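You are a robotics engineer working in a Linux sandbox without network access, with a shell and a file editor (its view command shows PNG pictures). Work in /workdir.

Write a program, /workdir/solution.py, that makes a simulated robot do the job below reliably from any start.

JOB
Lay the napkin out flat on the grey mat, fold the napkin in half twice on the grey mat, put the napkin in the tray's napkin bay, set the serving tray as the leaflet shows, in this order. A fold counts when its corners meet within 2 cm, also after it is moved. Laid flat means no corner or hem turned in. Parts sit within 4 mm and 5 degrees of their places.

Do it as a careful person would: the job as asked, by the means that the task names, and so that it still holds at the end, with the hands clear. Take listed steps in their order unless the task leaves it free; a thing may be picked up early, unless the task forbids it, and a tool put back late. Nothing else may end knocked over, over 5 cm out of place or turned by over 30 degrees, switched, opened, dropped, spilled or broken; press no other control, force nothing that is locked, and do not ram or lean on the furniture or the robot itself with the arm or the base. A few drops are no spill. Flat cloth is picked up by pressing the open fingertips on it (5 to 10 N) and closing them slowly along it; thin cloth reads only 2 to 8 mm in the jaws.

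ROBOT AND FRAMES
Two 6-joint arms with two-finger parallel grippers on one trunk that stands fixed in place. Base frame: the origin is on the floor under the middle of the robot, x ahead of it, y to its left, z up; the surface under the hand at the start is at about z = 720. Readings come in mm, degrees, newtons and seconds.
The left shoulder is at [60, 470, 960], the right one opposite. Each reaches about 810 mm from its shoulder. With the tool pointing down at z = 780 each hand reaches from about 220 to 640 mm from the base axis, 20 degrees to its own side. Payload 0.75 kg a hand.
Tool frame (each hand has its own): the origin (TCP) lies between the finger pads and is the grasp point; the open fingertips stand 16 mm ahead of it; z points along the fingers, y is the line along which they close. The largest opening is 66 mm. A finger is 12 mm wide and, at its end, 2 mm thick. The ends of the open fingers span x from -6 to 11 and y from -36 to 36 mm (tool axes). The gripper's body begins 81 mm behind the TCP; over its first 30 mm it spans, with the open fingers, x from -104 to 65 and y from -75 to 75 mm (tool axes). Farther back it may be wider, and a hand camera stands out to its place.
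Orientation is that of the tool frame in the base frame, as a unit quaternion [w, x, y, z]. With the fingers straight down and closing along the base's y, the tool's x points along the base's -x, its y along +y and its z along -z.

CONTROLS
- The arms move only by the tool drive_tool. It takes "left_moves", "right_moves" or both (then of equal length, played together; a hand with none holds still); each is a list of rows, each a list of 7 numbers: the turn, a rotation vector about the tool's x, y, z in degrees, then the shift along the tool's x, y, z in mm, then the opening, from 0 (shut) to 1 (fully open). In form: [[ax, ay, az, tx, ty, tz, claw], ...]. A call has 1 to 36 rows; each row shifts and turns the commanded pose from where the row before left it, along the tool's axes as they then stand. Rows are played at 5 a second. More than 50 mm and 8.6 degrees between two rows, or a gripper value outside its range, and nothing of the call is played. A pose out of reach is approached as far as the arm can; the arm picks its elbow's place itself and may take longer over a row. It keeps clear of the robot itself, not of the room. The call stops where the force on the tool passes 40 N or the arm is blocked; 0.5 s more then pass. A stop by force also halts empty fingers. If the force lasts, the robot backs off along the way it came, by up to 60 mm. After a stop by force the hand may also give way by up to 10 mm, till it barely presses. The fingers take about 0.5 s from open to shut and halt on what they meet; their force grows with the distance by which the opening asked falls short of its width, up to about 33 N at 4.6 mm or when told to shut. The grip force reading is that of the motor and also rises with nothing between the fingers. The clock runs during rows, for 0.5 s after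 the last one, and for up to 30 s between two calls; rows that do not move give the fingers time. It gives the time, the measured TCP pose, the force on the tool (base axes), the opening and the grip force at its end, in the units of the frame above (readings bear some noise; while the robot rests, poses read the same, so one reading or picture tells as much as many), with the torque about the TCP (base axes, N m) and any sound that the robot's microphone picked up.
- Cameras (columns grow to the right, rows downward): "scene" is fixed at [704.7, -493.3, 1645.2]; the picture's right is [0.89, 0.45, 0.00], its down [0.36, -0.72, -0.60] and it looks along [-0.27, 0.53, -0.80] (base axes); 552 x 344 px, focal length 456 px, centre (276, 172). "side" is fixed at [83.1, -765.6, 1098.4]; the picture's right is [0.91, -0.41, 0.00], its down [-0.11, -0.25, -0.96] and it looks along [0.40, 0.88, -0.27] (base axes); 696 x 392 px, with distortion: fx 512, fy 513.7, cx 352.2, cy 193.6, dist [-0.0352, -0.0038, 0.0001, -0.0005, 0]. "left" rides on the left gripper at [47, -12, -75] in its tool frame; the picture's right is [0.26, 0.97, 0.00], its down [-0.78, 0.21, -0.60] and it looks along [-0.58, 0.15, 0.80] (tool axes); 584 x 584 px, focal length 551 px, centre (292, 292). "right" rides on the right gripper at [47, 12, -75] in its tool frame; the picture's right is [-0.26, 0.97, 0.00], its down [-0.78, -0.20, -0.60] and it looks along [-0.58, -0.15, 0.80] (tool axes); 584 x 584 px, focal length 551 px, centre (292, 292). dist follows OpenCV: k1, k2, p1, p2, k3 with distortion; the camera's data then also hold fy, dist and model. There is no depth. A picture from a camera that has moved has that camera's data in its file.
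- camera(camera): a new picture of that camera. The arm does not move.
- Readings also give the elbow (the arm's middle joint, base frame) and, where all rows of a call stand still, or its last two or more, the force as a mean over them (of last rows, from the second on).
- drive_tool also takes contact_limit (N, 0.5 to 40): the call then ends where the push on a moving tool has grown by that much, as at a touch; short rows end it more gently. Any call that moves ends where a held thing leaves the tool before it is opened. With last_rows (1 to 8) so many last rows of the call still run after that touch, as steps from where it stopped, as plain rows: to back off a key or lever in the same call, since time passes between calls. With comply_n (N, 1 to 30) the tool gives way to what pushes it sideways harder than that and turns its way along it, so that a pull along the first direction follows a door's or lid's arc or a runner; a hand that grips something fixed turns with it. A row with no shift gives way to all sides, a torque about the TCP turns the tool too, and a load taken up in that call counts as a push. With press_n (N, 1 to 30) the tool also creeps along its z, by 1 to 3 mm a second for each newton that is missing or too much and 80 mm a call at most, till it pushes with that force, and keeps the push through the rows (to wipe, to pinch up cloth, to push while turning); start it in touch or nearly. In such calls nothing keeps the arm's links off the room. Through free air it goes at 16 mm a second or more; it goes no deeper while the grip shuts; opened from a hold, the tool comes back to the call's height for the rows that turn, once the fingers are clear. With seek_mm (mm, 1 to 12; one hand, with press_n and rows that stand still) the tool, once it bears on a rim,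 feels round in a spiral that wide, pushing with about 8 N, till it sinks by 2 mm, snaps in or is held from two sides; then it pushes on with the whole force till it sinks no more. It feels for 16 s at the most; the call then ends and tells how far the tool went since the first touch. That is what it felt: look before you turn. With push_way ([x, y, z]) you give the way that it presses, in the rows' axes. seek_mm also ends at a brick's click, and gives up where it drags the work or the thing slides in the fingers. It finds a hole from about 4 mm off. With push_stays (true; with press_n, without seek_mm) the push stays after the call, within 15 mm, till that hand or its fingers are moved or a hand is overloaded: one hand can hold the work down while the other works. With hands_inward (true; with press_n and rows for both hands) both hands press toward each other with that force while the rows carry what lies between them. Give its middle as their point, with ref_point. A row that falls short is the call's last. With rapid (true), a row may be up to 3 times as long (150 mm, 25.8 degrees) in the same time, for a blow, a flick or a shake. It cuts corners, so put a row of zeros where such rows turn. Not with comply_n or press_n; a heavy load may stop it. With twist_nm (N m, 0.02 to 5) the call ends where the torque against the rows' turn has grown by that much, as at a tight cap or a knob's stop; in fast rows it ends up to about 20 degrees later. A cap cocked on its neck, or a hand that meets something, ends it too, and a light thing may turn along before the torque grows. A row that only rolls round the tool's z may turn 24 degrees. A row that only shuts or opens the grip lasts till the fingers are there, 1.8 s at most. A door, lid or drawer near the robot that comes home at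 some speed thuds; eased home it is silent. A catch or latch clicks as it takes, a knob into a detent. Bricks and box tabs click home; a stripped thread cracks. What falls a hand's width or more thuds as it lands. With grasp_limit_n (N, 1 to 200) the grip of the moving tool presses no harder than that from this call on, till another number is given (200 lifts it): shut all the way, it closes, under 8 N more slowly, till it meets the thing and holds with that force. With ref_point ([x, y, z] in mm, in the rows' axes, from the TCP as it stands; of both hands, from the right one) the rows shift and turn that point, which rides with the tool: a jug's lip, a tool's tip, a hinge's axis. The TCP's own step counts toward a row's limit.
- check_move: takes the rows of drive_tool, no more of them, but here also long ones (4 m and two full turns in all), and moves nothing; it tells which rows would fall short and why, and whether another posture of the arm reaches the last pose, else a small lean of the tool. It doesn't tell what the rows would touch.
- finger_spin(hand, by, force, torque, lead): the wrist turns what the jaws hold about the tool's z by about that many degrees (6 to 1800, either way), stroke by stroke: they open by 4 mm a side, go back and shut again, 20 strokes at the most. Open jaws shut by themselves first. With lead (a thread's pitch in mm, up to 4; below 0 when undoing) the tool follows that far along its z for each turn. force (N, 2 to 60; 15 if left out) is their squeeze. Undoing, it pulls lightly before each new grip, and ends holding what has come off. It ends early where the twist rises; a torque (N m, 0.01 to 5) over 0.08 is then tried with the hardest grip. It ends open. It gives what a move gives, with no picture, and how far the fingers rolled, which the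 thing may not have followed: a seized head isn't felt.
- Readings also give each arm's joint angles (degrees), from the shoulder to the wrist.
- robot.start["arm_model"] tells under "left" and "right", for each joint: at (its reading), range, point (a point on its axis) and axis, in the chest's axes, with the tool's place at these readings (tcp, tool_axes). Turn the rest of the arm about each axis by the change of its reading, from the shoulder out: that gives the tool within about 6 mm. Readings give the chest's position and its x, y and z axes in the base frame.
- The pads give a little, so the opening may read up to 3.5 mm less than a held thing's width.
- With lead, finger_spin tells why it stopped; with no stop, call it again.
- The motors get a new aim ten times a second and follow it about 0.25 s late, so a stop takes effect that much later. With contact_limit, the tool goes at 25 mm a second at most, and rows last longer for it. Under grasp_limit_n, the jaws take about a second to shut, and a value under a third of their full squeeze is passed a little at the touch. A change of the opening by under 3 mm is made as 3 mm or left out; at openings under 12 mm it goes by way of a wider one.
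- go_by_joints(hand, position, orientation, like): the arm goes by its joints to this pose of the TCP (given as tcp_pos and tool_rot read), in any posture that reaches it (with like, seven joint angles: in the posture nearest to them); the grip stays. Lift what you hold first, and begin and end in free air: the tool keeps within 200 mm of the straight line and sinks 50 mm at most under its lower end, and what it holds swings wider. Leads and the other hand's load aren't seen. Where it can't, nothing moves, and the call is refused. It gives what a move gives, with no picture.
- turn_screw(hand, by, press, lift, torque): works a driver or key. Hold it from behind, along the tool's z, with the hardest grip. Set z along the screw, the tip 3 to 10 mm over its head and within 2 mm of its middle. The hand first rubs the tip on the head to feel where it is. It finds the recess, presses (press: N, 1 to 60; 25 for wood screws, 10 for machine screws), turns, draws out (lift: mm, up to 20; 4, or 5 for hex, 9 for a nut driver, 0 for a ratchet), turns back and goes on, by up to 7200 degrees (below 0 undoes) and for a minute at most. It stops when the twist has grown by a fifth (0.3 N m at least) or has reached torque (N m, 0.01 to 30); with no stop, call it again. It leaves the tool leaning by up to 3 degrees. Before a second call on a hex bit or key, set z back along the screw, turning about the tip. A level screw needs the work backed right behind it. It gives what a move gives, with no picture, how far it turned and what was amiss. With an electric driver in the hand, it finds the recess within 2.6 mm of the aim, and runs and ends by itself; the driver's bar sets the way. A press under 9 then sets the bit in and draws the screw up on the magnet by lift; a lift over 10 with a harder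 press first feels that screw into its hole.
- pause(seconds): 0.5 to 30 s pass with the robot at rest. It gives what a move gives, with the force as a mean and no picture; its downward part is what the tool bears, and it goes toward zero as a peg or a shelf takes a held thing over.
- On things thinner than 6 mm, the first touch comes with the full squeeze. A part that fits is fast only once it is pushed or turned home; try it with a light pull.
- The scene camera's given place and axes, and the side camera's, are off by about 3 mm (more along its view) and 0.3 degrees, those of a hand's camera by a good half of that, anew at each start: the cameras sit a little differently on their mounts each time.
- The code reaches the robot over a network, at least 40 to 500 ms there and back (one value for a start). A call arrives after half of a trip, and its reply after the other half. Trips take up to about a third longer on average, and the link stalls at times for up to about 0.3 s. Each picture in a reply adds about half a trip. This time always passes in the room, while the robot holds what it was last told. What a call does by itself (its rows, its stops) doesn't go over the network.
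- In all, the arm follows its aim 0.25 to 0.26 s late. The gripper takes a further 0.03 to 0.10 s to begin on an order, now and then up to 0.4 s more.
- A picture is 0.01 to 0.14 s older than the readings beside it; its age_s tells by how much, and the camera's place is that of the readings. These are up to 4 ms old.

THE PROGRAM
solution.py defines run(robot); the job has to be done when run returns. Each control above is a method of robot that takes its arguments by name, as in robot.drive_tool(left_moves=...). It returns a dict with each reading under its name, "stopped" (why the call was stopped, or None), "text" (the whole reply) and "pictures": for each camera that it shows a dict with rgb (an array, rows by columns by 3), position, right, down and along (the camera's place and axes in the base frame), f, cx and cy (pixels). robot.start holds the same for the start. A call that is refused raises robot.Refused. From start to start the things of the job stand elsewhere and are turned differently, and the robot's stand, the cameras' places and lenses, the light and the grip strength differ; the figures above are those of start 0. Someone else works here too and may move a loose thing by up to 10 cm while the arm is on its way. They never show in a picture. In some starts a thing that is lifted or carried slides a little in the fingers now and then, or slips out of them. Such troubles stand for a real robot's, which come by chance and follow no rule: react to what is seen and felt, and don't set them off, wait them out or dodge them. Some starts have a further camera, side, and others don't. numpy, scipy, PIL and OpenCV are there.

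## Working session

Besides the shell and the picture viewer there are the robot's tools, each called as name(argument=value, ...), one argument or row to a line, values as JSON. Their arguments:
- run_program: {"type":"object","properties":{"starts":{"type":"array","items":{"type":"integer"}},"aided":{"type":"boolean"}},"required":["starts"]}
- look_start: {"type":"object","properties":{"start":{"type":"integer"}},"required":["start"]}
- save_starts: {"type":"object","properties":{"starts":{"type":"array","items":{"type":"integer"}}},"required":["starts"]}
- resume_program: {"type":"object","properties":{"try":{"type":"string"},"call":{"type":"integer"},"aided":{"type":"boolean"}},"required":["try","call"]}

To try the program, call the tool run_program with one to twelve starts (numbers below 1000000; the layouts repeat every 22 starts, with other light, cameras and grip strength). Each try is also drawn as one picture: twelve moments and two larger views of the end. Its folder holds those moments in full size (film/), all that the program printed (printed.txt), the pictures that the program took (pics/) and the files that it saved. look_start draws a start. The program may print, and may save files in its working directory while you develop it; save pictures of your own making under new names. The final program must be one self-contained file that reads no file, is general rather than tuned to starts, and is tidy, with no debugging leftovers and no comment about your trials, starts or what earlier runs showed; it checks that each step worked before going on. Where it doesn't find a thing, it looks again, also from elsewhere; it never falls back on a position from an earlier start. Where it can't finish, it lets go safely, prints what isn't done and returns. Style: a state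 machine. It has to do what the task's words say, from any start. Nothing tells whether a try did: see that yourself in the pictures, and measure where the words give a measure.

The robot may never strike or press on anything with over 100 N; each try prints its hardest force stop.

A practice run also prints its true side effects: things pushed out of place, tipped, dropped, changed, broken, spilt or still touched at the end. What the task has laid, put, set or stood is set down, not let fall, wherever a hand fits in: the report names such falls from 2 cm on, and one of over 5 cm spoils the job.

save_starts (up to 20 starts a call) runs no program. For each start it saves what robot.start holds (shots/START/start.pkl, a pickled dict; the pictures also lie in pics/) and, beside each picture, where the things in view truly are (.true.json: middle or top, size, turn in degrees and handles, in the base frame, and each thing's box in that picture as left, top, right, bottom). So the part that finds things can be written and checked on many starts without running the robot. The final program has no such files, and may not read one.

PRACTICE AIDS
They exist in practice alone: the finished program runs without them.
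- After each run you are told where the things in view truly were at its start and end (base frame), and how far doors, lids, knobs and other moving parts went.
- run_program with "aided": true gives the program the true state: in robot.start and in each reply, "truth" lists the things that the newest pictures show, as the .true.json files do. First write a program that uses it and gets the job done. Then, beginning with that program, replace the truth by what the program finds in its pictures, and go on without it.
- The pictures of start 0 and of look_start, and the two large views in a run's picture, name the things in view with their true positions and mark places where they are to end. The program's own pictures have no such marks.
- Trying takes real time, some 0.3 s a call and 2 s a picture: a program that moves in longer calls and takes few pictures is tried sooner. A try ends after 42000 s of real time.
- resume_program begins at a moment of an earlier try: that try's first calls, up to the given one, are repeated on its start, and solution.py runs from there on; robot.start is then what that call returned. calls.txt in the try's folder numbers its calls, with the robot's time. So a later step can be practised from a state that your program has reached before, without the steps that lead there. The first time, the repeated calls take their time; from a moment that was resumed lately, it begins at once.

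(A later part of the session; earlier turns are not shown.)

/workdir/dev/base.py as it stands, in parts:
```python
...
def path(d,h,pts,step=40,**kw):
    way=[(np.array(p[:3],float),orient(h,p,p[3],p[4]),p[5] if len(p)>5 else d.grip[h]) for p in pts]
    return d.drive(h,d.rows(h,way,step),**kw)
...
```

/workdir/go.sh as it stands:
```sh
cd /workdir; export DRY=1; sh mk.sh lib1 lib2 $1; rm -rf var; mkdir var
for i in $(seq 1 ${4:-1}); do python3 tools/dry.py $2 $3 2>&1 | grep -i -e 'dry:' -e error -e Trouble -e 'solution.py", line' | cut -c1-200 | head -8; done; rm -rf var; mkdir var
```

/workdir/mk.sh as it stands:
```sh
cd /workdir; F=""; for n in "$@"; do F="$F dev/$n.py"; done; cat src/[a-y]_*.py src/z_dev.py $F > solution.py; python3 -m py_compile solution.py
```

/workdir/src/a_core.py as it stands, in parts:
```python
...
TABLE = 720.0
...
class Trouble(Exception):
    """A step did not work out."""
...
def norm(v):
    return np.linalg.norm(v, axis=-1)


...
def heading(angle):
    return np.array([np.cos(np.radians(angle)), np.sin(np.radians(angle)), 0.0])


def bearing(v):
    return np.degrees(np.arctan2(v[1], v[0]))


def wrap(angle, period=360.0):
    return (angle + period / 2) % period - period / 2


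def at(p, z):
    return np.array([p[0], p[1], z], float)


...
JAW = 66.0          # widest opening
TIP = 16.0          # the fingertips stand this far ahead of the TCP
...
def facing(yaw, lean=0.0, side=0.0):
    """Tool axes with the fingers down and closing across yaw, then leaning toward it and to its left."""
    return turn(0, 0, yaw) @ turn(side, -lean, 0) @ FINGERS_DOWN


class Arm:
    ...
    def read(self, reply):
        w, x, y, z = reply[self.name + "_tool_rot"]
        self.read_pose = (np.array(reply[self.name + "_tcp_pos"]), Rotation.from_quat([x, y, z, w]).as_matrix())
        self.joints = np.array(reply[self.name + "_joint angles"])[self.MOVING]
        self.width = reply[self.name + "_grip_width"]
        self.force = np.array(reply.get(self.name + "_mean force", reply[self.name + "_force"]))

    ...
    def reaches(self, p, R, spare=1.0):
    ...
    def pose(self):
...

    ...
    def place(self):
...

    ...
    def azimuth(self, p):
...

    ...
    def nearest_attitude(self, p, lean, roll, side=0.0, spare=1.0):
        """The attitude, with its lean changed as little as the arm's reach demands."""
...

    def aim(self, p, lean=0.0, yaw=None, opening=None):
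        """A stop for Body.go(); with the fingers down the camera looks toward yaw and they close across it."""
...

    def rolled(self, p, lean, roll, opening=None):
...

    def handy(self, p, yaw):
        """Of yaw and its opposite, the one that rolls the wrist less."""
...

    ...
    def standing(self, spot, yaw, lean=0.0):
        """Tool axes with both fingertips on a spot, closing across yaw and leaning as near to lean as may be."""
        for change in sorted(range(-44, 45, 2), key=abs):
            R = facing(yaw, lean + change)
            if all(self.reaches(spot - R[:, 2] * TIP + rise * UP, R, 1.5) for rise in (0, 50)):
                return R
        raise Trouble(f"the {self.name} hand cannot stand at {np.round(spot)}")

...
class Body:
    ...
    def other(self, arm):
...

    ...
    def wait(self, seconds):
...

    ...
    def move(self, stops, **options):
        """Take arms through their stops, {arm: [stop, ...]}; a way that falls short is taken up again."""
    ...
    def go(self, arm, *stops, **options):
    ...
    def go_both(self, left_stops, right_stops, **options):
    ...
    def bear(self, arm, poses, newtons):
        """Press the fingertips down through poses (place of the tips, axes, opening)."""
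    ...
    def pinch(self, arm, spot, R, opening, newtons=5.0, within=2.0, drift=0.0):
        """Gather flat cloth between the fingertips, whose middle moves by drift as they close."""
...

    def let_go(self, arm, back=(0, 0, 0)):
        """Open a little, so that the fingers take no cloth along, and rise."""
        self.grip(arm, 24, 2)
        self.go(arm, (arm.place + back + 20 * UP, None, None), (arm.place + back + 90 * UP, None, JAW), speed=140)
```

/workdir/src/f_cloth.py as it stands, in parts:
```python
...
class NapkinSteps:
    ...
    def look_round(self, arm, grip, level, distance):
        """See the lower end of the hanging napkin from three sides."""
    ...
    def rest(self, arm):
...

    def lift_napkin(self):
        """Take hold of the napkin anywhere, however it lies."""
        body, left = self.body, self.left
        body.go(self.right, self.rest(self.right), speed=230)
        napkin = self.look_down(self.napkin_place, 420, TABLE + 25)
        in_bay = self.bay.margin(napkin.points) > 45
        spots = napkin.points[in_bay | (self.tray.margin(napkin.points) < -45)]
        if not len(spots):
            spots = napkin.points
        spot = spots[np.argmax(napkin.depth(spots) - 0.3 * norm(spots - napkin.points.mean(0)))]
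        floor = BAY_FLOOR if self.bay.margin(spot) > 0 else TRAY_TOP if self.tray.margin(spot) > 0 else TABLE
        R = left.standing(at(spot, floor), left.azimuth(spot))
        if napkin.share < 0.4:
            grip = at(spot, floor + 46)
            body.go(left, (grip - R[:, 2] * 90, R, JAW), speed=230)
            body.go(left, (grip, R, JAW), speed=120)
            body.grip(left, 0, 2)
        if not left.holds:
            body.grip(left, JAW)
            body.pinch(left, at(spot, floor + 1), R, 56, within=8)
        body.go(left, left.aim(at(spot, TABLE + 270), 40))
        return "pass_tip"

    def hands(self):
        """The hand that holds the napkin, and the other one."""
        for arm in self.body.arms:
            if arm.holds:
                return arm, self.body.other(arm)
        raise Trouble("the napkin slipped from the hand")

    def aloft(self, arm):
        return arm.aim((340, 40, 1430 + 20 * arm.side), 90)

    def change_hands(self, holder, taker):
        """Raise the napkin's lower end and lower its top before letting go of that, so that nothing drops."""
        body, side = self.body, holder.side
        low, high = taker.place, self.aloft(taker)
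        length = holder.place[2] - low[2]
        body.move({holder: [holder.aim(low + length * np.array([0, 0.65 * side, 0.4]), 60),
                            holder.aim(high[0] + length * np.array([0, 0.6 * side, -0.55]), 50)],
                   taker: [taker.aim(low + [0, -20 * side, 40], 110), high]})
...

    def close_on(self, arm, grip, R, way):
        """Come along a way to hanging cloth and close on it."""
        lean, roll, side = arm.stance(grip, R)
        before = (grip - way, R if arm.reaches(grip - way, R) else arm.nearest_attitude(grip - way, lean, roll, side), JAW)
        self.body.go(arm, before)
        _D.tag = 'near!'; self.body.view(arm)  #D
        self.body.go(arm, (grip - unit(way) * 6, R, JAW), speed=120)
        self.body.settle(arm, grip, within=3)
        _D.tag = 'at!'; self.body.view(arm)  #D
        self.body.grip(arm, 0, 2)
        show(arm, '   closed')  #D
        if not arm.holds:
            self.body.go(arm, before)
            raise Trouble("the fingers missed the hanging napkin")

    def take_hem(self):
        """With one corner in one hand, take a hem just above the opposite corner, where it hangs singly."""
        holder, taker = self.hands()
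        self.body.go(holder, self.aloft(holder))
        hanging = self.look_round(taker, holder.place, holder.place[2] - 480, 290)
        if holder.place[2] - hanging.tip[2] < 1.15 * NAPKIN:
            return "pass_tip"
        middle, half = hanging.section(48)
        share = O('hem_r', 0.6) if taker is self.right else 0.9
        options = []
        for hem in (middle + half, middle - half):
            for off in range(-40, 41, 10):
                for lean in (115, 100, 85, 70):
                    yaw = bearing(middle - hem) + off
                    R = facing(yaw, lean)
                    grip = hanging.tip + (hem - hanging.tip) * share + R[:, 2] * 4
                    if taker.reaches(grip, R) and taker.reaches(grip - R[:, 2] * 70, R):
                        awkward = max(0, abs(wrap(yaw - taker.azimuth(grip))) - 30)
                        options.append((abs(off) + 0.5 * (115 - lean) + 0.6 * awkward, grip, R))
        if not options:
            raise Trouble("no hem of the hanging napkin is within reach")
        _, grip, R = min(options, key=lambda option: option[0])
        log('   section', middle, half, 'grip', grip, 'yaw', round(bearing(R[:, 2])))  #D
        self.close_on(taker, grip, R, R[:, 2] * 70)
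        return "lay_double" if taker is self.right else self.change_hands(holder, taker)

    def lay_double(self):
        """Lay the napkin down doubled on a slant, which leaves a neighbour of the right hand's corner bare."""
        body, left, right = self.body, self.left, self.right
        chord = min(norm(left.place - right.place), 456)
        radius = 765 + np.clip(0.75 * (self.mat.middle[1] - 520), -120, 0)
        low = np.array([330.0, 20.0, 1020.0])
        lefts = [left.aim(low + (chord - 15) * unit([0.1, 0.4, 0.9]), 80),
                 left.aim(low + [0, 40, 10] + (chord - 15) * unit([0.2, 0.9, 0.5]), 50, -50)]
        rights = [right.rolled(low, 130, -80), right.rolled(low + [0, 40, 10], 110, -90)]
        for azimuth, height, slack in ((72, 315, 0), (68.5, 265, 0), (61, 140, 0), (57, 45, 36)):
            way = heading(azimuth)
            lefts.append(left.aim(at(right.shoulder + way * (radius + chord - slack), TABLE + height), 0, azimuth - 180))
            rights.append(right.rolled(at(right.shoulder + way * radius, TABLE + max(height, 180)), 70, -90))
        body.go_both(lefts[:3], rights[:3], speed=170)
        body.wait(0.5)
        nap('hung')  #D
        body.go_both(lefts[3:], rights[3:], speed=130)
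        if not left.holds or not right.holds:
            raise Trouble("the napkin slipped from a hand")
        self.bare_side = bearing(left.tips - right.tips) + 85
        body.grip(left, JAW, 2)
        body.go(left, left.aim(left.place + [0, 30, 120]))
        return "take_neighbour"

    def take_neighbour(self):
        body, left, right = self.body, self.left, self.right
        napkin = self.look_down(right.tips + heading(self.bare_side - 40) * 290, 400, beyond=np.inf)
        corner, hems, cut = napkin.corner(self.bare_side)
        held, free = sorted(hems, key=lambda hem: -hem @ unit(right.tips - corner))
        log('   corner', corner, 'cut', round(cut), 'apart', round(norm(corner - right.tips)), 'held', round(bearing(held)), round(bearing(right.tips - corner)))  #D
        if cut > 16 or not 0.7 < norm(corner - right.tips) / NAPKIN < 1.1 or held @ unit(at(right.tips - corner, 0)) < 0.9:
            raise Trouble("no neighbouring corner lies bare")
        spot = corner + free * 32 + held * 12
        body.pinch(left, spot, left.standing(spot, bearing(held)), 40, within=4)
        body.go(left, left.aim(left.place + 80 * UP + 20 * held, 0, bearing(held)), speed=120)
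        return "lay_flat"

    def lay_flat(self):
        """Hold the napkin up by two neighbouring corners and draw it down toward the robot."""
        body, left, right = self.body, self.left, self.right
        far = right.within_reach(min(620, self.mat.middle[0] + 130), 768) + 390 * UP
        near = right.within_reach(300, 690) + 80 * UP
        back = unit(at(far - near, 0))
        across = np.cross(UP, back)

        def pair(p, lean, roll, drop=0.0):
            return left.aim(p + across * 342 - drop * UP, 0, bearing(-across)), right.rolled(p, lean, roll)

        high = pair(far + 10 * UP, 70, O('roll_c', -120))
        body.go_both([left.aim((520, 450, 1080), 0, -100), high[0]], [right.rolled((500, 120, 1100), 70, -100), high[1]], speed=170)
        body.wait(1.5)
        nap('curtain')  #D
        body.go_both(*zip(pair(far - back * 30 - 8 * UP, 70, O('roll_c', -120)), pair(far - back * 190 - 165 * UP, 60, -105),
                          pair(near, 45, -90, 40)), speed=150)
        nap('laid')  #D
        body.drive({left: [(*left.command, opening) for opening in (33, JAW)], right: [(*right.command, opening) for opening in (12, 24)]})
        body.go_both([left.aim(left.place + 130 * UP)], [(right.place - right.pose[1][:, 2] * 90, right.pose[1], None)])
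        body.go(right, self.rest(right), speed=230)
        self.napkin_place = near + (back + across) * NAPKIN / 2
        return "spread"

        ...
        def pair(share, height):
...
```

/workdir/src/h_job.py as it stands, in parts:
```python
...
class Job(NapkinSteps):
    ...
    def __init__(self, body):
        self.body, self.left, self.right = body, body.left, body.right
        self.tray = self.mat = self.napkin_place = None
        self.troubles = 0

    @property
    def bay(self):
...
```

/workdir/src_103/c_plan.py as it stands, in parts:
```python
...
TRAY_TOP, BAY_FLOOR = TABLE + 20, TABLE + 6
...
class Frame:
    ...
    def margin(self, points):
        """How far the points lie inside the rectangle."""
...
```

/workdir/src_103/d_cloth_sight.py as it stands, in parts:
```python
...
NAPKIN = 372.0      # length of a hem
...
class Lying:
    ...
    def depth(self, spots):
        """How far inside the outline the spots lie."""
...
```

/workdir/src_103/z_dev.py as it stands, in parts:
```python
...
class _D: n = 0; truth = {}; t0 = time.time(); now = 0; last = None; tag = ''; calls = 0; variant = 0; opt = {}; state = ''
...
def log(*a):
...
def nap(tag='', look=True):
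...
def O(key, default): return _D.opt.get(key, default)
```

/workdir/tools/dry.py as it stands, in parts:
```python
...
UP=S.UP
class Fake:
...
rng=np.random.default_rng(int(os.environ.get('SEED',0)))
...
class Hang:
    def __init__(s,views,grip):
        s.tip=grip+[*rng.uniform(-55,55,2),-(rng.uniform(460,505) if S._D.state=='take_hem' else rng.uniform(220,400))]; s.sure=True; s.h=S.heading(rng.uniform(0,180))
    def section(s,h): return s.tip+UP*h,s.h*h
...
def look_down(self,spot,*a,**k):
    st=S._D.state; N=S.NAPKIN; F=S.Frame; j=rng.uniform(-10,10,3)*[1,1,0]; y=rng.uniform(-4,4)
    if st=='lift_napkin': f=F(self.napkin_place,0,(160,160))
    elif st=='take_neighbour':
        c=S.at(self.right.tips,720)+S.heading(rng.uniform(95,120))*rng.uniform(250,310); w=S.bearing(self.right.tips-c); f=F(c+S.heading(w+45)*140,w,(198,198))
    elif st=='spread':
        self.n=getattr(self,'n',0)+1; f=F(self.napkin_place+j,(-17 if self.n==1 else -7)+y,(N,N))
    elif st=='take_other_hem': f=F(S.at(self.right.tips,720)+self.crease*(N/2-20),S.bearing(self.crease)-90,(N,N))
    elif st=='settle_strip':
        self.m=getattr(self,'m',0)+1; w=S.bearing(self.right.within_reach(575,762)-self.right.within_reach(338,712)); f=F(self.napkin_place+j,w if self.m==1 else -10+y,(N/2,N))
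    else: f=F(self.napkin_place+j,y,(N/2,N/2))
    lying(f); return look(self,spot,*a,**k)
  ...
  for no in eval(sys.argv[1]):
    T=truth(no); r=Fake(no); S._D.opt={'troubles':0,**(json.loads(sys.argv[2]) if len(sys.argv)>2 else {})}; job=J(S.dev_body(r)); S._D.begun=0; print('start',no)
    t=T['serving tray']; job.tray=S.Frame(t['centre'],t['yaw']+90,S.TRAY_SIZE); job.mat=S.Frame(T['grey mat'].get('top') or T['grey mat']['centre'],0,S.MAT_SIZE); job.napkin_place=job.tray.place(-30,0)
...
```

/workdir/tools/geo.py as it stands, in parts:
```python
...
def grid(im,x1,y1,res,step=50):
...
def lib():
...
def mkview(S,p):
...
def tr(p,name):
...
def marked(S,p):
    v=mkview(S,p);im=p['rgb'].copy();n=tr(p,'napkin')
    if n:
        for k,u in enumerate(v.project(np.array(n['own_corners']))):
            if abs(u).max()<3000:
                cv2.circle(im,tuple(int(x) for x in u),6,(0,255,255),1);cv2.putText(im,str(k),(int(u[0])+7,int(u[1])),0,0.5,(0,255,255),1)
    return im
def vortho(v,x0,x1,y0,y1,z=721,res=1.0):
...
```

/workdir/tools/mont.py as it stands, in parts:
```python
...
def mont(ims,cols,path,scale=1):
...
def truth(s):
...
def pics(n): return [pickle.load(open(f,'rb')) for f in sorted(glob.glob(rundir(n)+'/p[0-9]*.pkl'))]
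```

View /workdir/view/m.png

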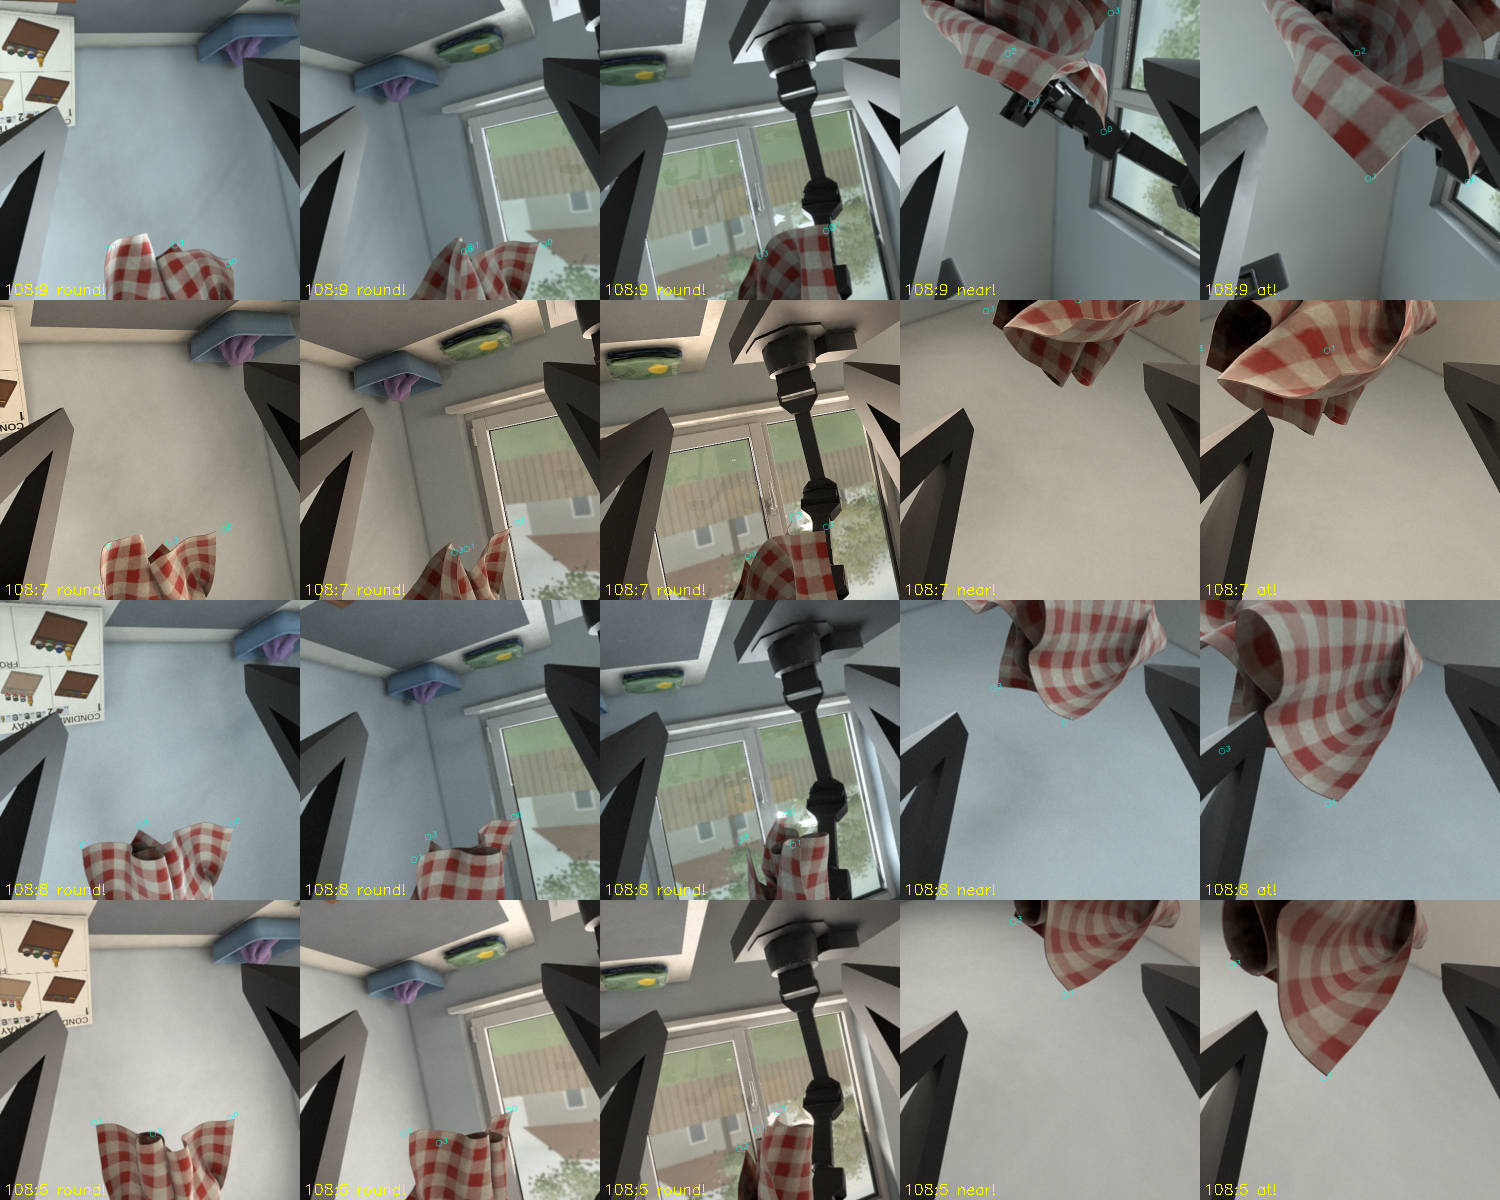

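```bash
cd /workdir && python3 tools/sc.py "[('108:%d'%s,t,0) for t in ('hung','curtain','laid') for s in (3,5,17,10,18,15)]" 260 "(500,300,900)" 750 6
```

```text
(no output)
```

View /workdir/view/m.png

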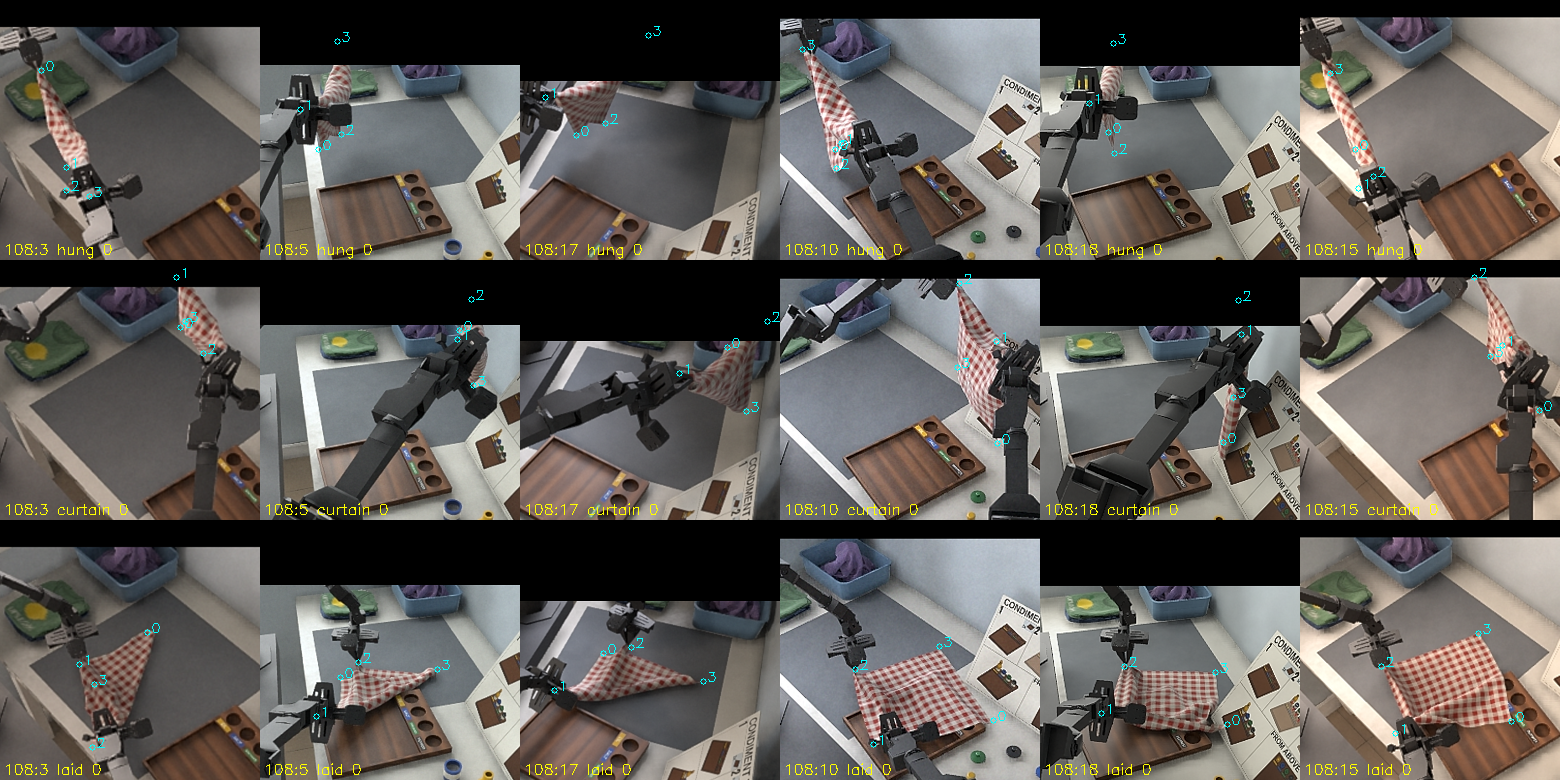

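```bash
cd /workdir && python3 tools/st.py "[('108:%d'%s,'take_neighbour',0) for s in (3,5,17,10,18,15,1,0)]+[('108:10','spread',2),('108:18','spread',1),('108:15','spread',1),('108:1','spread',1)]" 380 "(200,800,130,730)" 4;  for s in 3 5 17 10 18 15; do grep -h -A3 -E "corner \[" runs/108_start$s/log.txt | grep pinch | head -1; done
```

```text
[105]    pinch [413.5 328.4 720.8] tips [ 0.7 -0.3 -0.1] w 1.5 F [-3.   1.5  8.8]
[93]    pinch [450.5 430.1 720.4] tips [-0.7  2.7 -0.1] w 1.7 F [ 1.  -1.6  6.8]
[92]    pinch [411.9 355.7 721.2] tips [ 2.8 -0.7  0. ] w 1.9 F [-3.1  1.1  6.9]
[95]    pinch [379.2 453.4 721.2] tips [-0.1  0.6 -0.1] w 2.2 F [-0.9  0.  11.5]
[93]    pinch [406.3 368.1 722.5] tips [ 2.2 -0.3 -0.1] w 3.0 F [-3.5  1.1 10.6]
[92]    pinch [379.9 306.9 723.2] tips [ 0.6 -0.4  0.4] w 1.8 F [-0.1  0.1 13.3]
```

View /workdir/view/m.png

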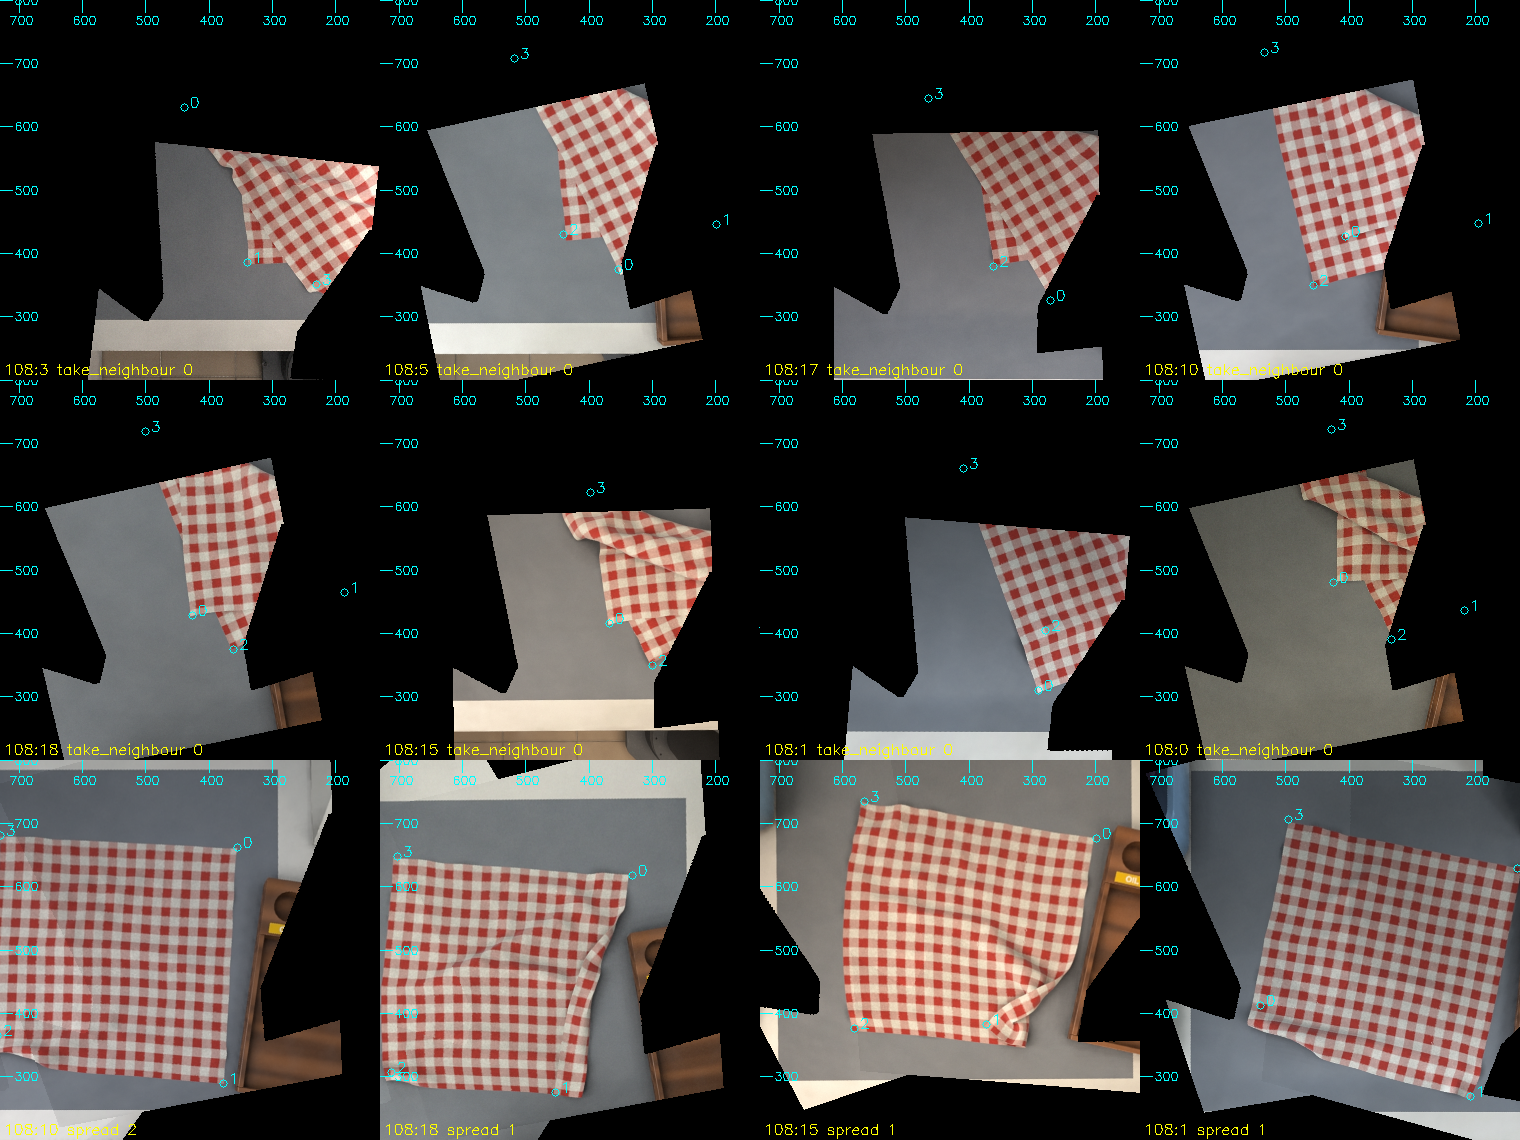

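```bash
cd /workdir && python3 - <<'E'
import sys;sys.path.insert(0,'tools')
from geo import *
S=lib();ims=[]
for s in (0,3,10):
    P=[p for p in pics(f'108:{s}') if p['tag']=='down' and p['state']=='lift_napkin'][0]
    c=tr(P,'napkin')['centre'];box=(c[0]-170,c[0]+170,c[1]-170,c[1]+170);res=340/480
    im=grid(vortho(mkview(S,P),*box,728,res),box[1],box[3],res)
    for k,q in enumerate(tr(P,'napkin')['own_corners']):
        u=(int((box[3]-q[1])/res),int((box[1]-q[0])/res));cv2.circle(im,u,4,(0,255,255),1);cv2.putText(im,str(k),(u[0]+5,u[1]),0,0.5,(0,255,255),1)
    ims.append(im[:480,:480])
mont(ims,3,'view/m.png')
E
```

```text
(no output)
```

View /workdir/view/m.png

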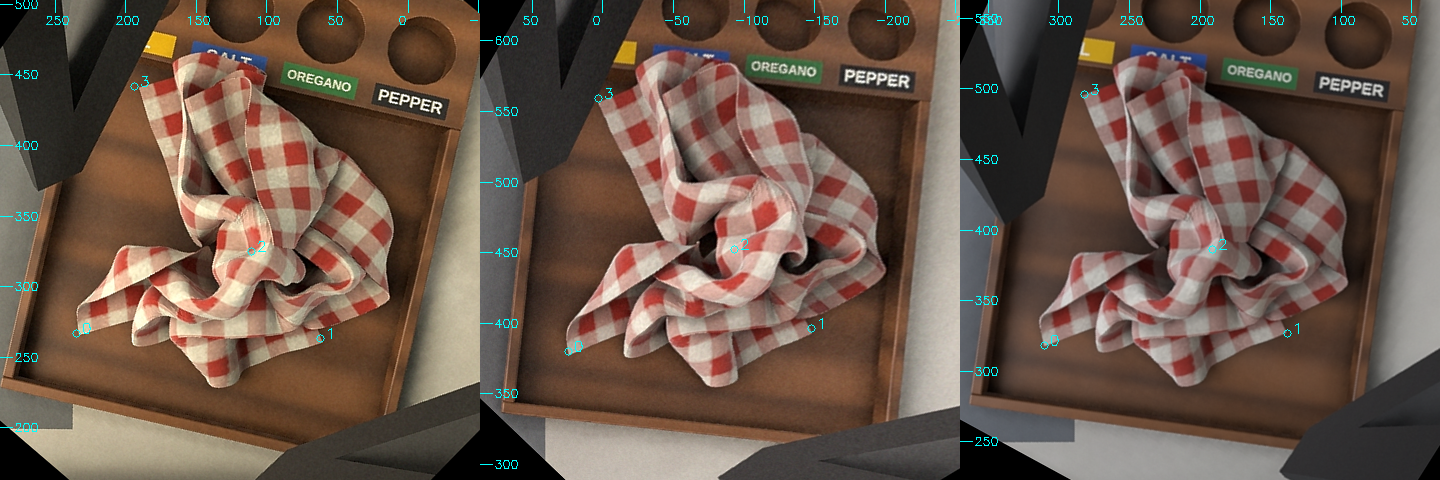

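```bash
cd /workdir && python3 - <<'E'
p='src/f_cloth.py'; s=open(p).read()
a=s.index('    def lift_napkin(self'); b=s.index('    def close_on(self')
s=s[:a]+'''    def lift_napkin(self):
        """Pinch the napkin where it sticks out farthest, which is at a corner or near one."""
        body, left = self.body, self.left
        body.go(self.right, self.rest(self.right), speed=230)
        napkin = self.look_down(self.napkin_place, 420, BAY_FLOOR + 3)
        spots, middle = napkin.points[napkin.depth(napkin.points) > 16], napkin.points.mean(0)
        awkward = ((self.bay.margin(spots) < 32) & (self.tray.margin(spots) > -40) | (spots[:, 0] < 250)
                   | (norm((spots - left.shoulder)[:, :2]) > 660) | (norm(spots - self.missed) < 40))
        spot = self.missed = spots[np.argmax(norm(spots - middle) - 1000 * awkward)]
        floor = BAY_FLOOR if self.bay.margin(spot) > 0 else TRAY_TOP if self.tray.margin(spot) > 0 else TABLE
        spot = at(spot, floor + 1)
        body.pinch(left, spot, left.standing(spot, left.handy(spot, bearing(spot - middle))), 38, within=5)
        self.missed = np.zeros(3)
        body.go(left, left.aim(at(spot, TABLE + 120), 15), left.aim(at(middle, TABLE + 450), 60))
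        return "take_hem"

    def hands(self):
        """The hand that holds the napkin, and the other one."""
        for arm in self.body.arms:
            if arm.holds:
                return arm, self.body.other(arm)
        raise Trouble("the napkin slipped from the hand")

    def pass_tip(self):
        """Let the napkin hang from one hand, and take its lowest tip, a corner, with the other."""
        body = self.body
        holder, taker = self.hands()
        side = holder.side
        high = np.array([320.0, 130.0 * side, 1400.0 if holder is self.left else 1560.0])
        body.move({holder: [holder.aim(high, 80)], taker: [self.rest(taker)]})
        hanging = self.look_round(taker, holder.place, 1100, 340)
        if not (1050 < hanging.tip[2] < 1150 and hanging.sure):
            body.go(holder, holder.aim(at(high, min(1570, high[2] + 1100 - hanging.tip[2])), 80))
            hanging = self.look_round(taker, holder.place, 1110, 340)
        spot = hanging.tip + np.clip(hanging.section(15)[0] - hanging.tip, -8, 15) * [0.7, 0.7, 1]
        half = hanging.section(27)[1]
        R = min((taker.nearest_attitude(spot - 25 * UP, 155, roll) for roll in (0, -30, 30, -55, 55)),
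                key=lambda axes: max(abs(axes[:, 1] @ half), 12))
        log('   half', half, 'across', round(abs(R[:, 1] @ half)))  #D
        self.close_on(taker, spot - R[:, 2] * 3, R, R[:, 2] * 60 + 10 * UP)
        length, low, high = holder.place[2] - taker.place[2], taker.place, np.array([340.0, 40.0 * side, 1410.0])
        body.move({holder: [holder.aim(low + length * np.array([0, 0.65 * side, 0.4]), 60),
                            holder.aim(high + length * np.array([0, 0.6 * side, -0.55]), 50)],
                   taker: [taker.aim(low + [0, -20 * side, 40], 110), taker.aim(high, 90)]})
        body.grip(holder, JAW)
        body.go(holder, holder.aim(holder.place + [-30, 100 * side, -60], 50))
        return "take_hem"

'''+s[b:]
a=s.index('    def take_hem(self'); b=s.index('    def lay_double(self')
s=s[:a]+'''    def take_hem(self):
        """With one corner in the left hand, take a hem close to the opposite corner, where it hangs singly."""
        left, right = self.left, self.right
        if self.hands()[0] is right:
            return "pass_tip"
        self.body.go(left, left.aim((340, 40, 1460), 90))
        try:
            hanging = self.look_round(right, left.place, 980, 290)
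        except Trouble:
            return "pass_tip"
        if left.place[2] - hanging.tip[2] < 1.17 * NAPKIN:
            return "pass_tip"
        middle, half = hanging.section(48)
        options = []
        for hem in (middle + half, middle - half):
            for off in range(-40, 41, 10):
                for lean in (115, 100, 85, 70):
                    yaw = bearing(middle - hem) + off
                    R = facing(yaw, lean)
                    grip = hanging.tip + (hem - hanging.tip) * O('hem_r', 0.5) + R[:, 2] * 4
                    if right.reaches(grip, R) and right.reaches(grip - R[:, 2] * 70, R):
                        awkward = max(0, abs(wrap(yaw - right.azimuth(grip) - 10)) - 30)
                        options.append((abs(off) + 0.5 * (115 - lean) + 0.6 * awkward, grip, R))
        if not options:
            raise Trouble("no hem of the hanging napkin is within reach")
        _, grip, R = min(options, key=lambda option: option[0])
        log('   section', middle, half, 'grip', grip, 'yaw', round(bearing(R[:, 2])))  #D
        self.close_on(right, grip, R, R[:, 2] * 70)
        return "lay_double"

'''+s[b:]
s=s.replace("self.bare_side = bearing(left.tips - right.tips) + 85","self.bare_side = bearing(left.tips - right.tips) + 118")
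s=s.replace("napkin = self.look_down(right.tips + heading(self.bare_side - 40) * 290, 400, beyond=np.inf)","napkin = self.look_down(right.tips + heading(self.bare_side - 63) * 240, 400, beyond=np.inf)")
s=s.replace("not 0.7 < norm(corner - right.tips) / NAPKIN < 1.1","not 0.55 < norm(corner - right.tips) / NAPKIN < 1.1")
s=s.replace('''        spot = corner + free * 32 + held * 12
        body.pinch(left, spot, left.standing(spot, bearing(held)), 40, within=4)''','''        spot = corner + free * 28 + held * 12
        body.pinch(left, spot, left.standing(spot, bearing(held)), 36, within=4)''')
a=s.index("        high = pair(far + 10 * UP"); b=s.index("        body.go(right, self.rest(right), speed=230)\n        self.napkin_place = near + (back")
s=s[:a]+'''        high = pair(far + 10 * UP, 70, -165)
        body.go_both([left.aim((520, 450, 1080), 0, -100), high[0]], [right.rolled((500, 120, 1100), 70, -130), high[1]], speed=170)
        body.wait(1.5)
        nap('curtain')  #D
        body.go_both(*zip(pair(far - back * 30 - 8 * UP, 70, -165), pair(far - back * 190 - 165 * UP, 60, -160),
                          pair(near, 45, O('roll_e', -150), 25)), speed=150)
        nap('laid')  #D
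        if not left.holds or not right.holds:
            raise Trouble("the napkin slipped from a hand")
        body.grip(right, 30, 2)
        body.go(right, (right.place - right.pose[1][:, 2] * 90, right.pose[1], None))
        body.smooth_out(left, back * 14)
'''+s[b:]
open(p,'w').write(s)

p='src/a_core.py'; s=open(p).read()
s=s.replace('''    def let_go(self, arm''','''    def smooth_out(self, arm, way):
        """Set pinched cloth down that way on, and stroke it flat with the opening fingers."""
        tips, R = arm.tips, arm.pose[1]
        spot, arm.lag = at(tips + way, TABLE), np.zeros(6)
        self.go(arm, (spot - way * 0.4 + 12 * UP - R[:, 2] * TIP, R, None), speed=80)
        self.bear(arm, [(spot, R, 0)], 1)
        self.bear(arm, [(spot, R, opening) for opening in (0, 14, 28, 42)], 3)
        self.go(arm, (arm.place + 90 * UP, None, None))

    def let_go(self, arm''')
open(p,'w').write(s)
p='src/h_job.py'; s=open(p).read()
s=s.replace("        self.troubles = 0\n","        self.troubles, self.missed = 0, np.zeros(3)\n")
open(p,'w').write(s)
p='tools/dry.py'; s=open(p).read()
s=s.replace("c=S.at(self.right.tips,720)+S.heading(rng.uniform(95,120))*rng.uniform(250,310)","c=S.at(self.right.tips,720)+S.heading(rng.uniform(105,125))*rng.uniform(180,310)")
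s=s.replace("(rng.uniform(460,505) if S._D.state=='take_hem' else rng.uniform(220,400))","Hang.L.pop(0) if Hang.L else -490").replace("-Hang.L.pop(0) if Hang.L else -490","-(Hang.L.pop(0) if Hang.L else 490)")
s=s.replace("T=truth(no); r=Fake(no)","Hang.L=[300,300] if no%2 else []; T=truth(no); r=Fake(no)")
open(p,'w').write(s)
E
sh mk.sh main; python3 tools/dry.py "[0,3,10,15,17,21,18,12,5]" '{"until":"hand_over_hem"}' 2>&1 | cut -c1-200
```

```text
start 0
    lift_napkin unreachable left [269.8  67.8 736.1] [ 59.4  40.6  95.   10.   44.2 -75.4]
    time 114
start 3
    spread unreachable left [652.  284.5 698.7] [17.4 70.5 40.8 -0.1 57.8  0.6]
    spread body low left 742 [659.9 290.  698.3]
    time 170
start 10
    time 116
start 15
    time 174
start 17
    time 173
start 21
    time 171
start 18
    lift_napkin unreachable left [284.7 110.  749.2] [ 58.   34.3 104.3  -0.   39.3 -61.9]
    time 115
start 12
    spread unreachable left [673.3 432.4 700.2] [ 3.5 70.5 40.2  0.2 60.4 -1. ]
    time 111
start 5
    time 175
```

```bash
cd /workdir && python3 - <<'E'
p='src/a_core.py'; s=open(p).read()
s=s.replace("""            if all(self.reaches(spot - R[:, 2] * TIP + rise * UP, R, 1.5) for rise in (0, 50)):""","""            if all(self.reaches(spot - R[:, 2] * TIP + rise * UP, R, spare) for rise, spare in ((-24, 0), (0, 1.5), (50, 1.5))):""")
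open(p,'w').write(s)
E
sh mk.sh main; python3 tools/dry.py "[0,3,18,12]" '{"until":"hand_over_hem"}' 2>&1 | cut -c1-200 | paste - -; echo '{"all":{"troubles":1,"until":"hand_over_hem","real":1000},"queue":[]}' > plan.json
cat > tools/sum.sh <<'E'
# sum.sh RUN starts...
R=$1; shift
for s in "$@"; do echo -n "--- $s: "; grep -h -E "closed|!!|laid|corner |sides|SHORT|STOP|across|grip .* tip|Error" /workdir/runs/${R}_start$s/log.txt | python3 -c "
import sys,re
for l in sys.stdin:
    m=re.search(r'grip \[(.*?)\] tip \[(.*?)\] (\w)',l)
    if m: l='hang %d%s'%(float(m[1].split()[2])-float(m[2].split()[2]),'' if m[3]=='T' else '?')
    for a,b in ((r'\s+',' '),(r'\[ ','['),(r' F \[.*',''),('NAP.*open','open'),(r'closed (.).*lean',r'cl \1 lean'),(' top.*',''),(r'^\[(\d+)\]',r'\1'),(r'corner \[.*\] cut','cut'),('half.*across','across'),(r' side [-0-9.]+',''),(r'(\d\d)\.\d',r'\1'),(r'\. ',' '),(r'\.\]',']')): l=re.sub(a,b,l)
    print(l.strip()[:70],end='|')
"; tail -1 /workdir/runs/${R}_start$s/log.txt | sed 's/.*end//'; done
E
```

```text
start 0	    lift_napkin unreachable left [269.8  67.8 736.1] [ 59.4  40.6  95.   10.   44.2 -75.4]
    time 114	start 3
    spread unreachable left [652.  284.5 698.7] [17.4 70.5 40.8 -0.1 57.8  0.6]	    spread body low left 742 [659.9 290.  698.3]
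    time 170	start 18
    lift_napkin unreachable left [284.7 110.  749.2] [ 58.   34.3 104.3  -0.   39.3 -61.9]	    time 115
start 12	    time 114
```

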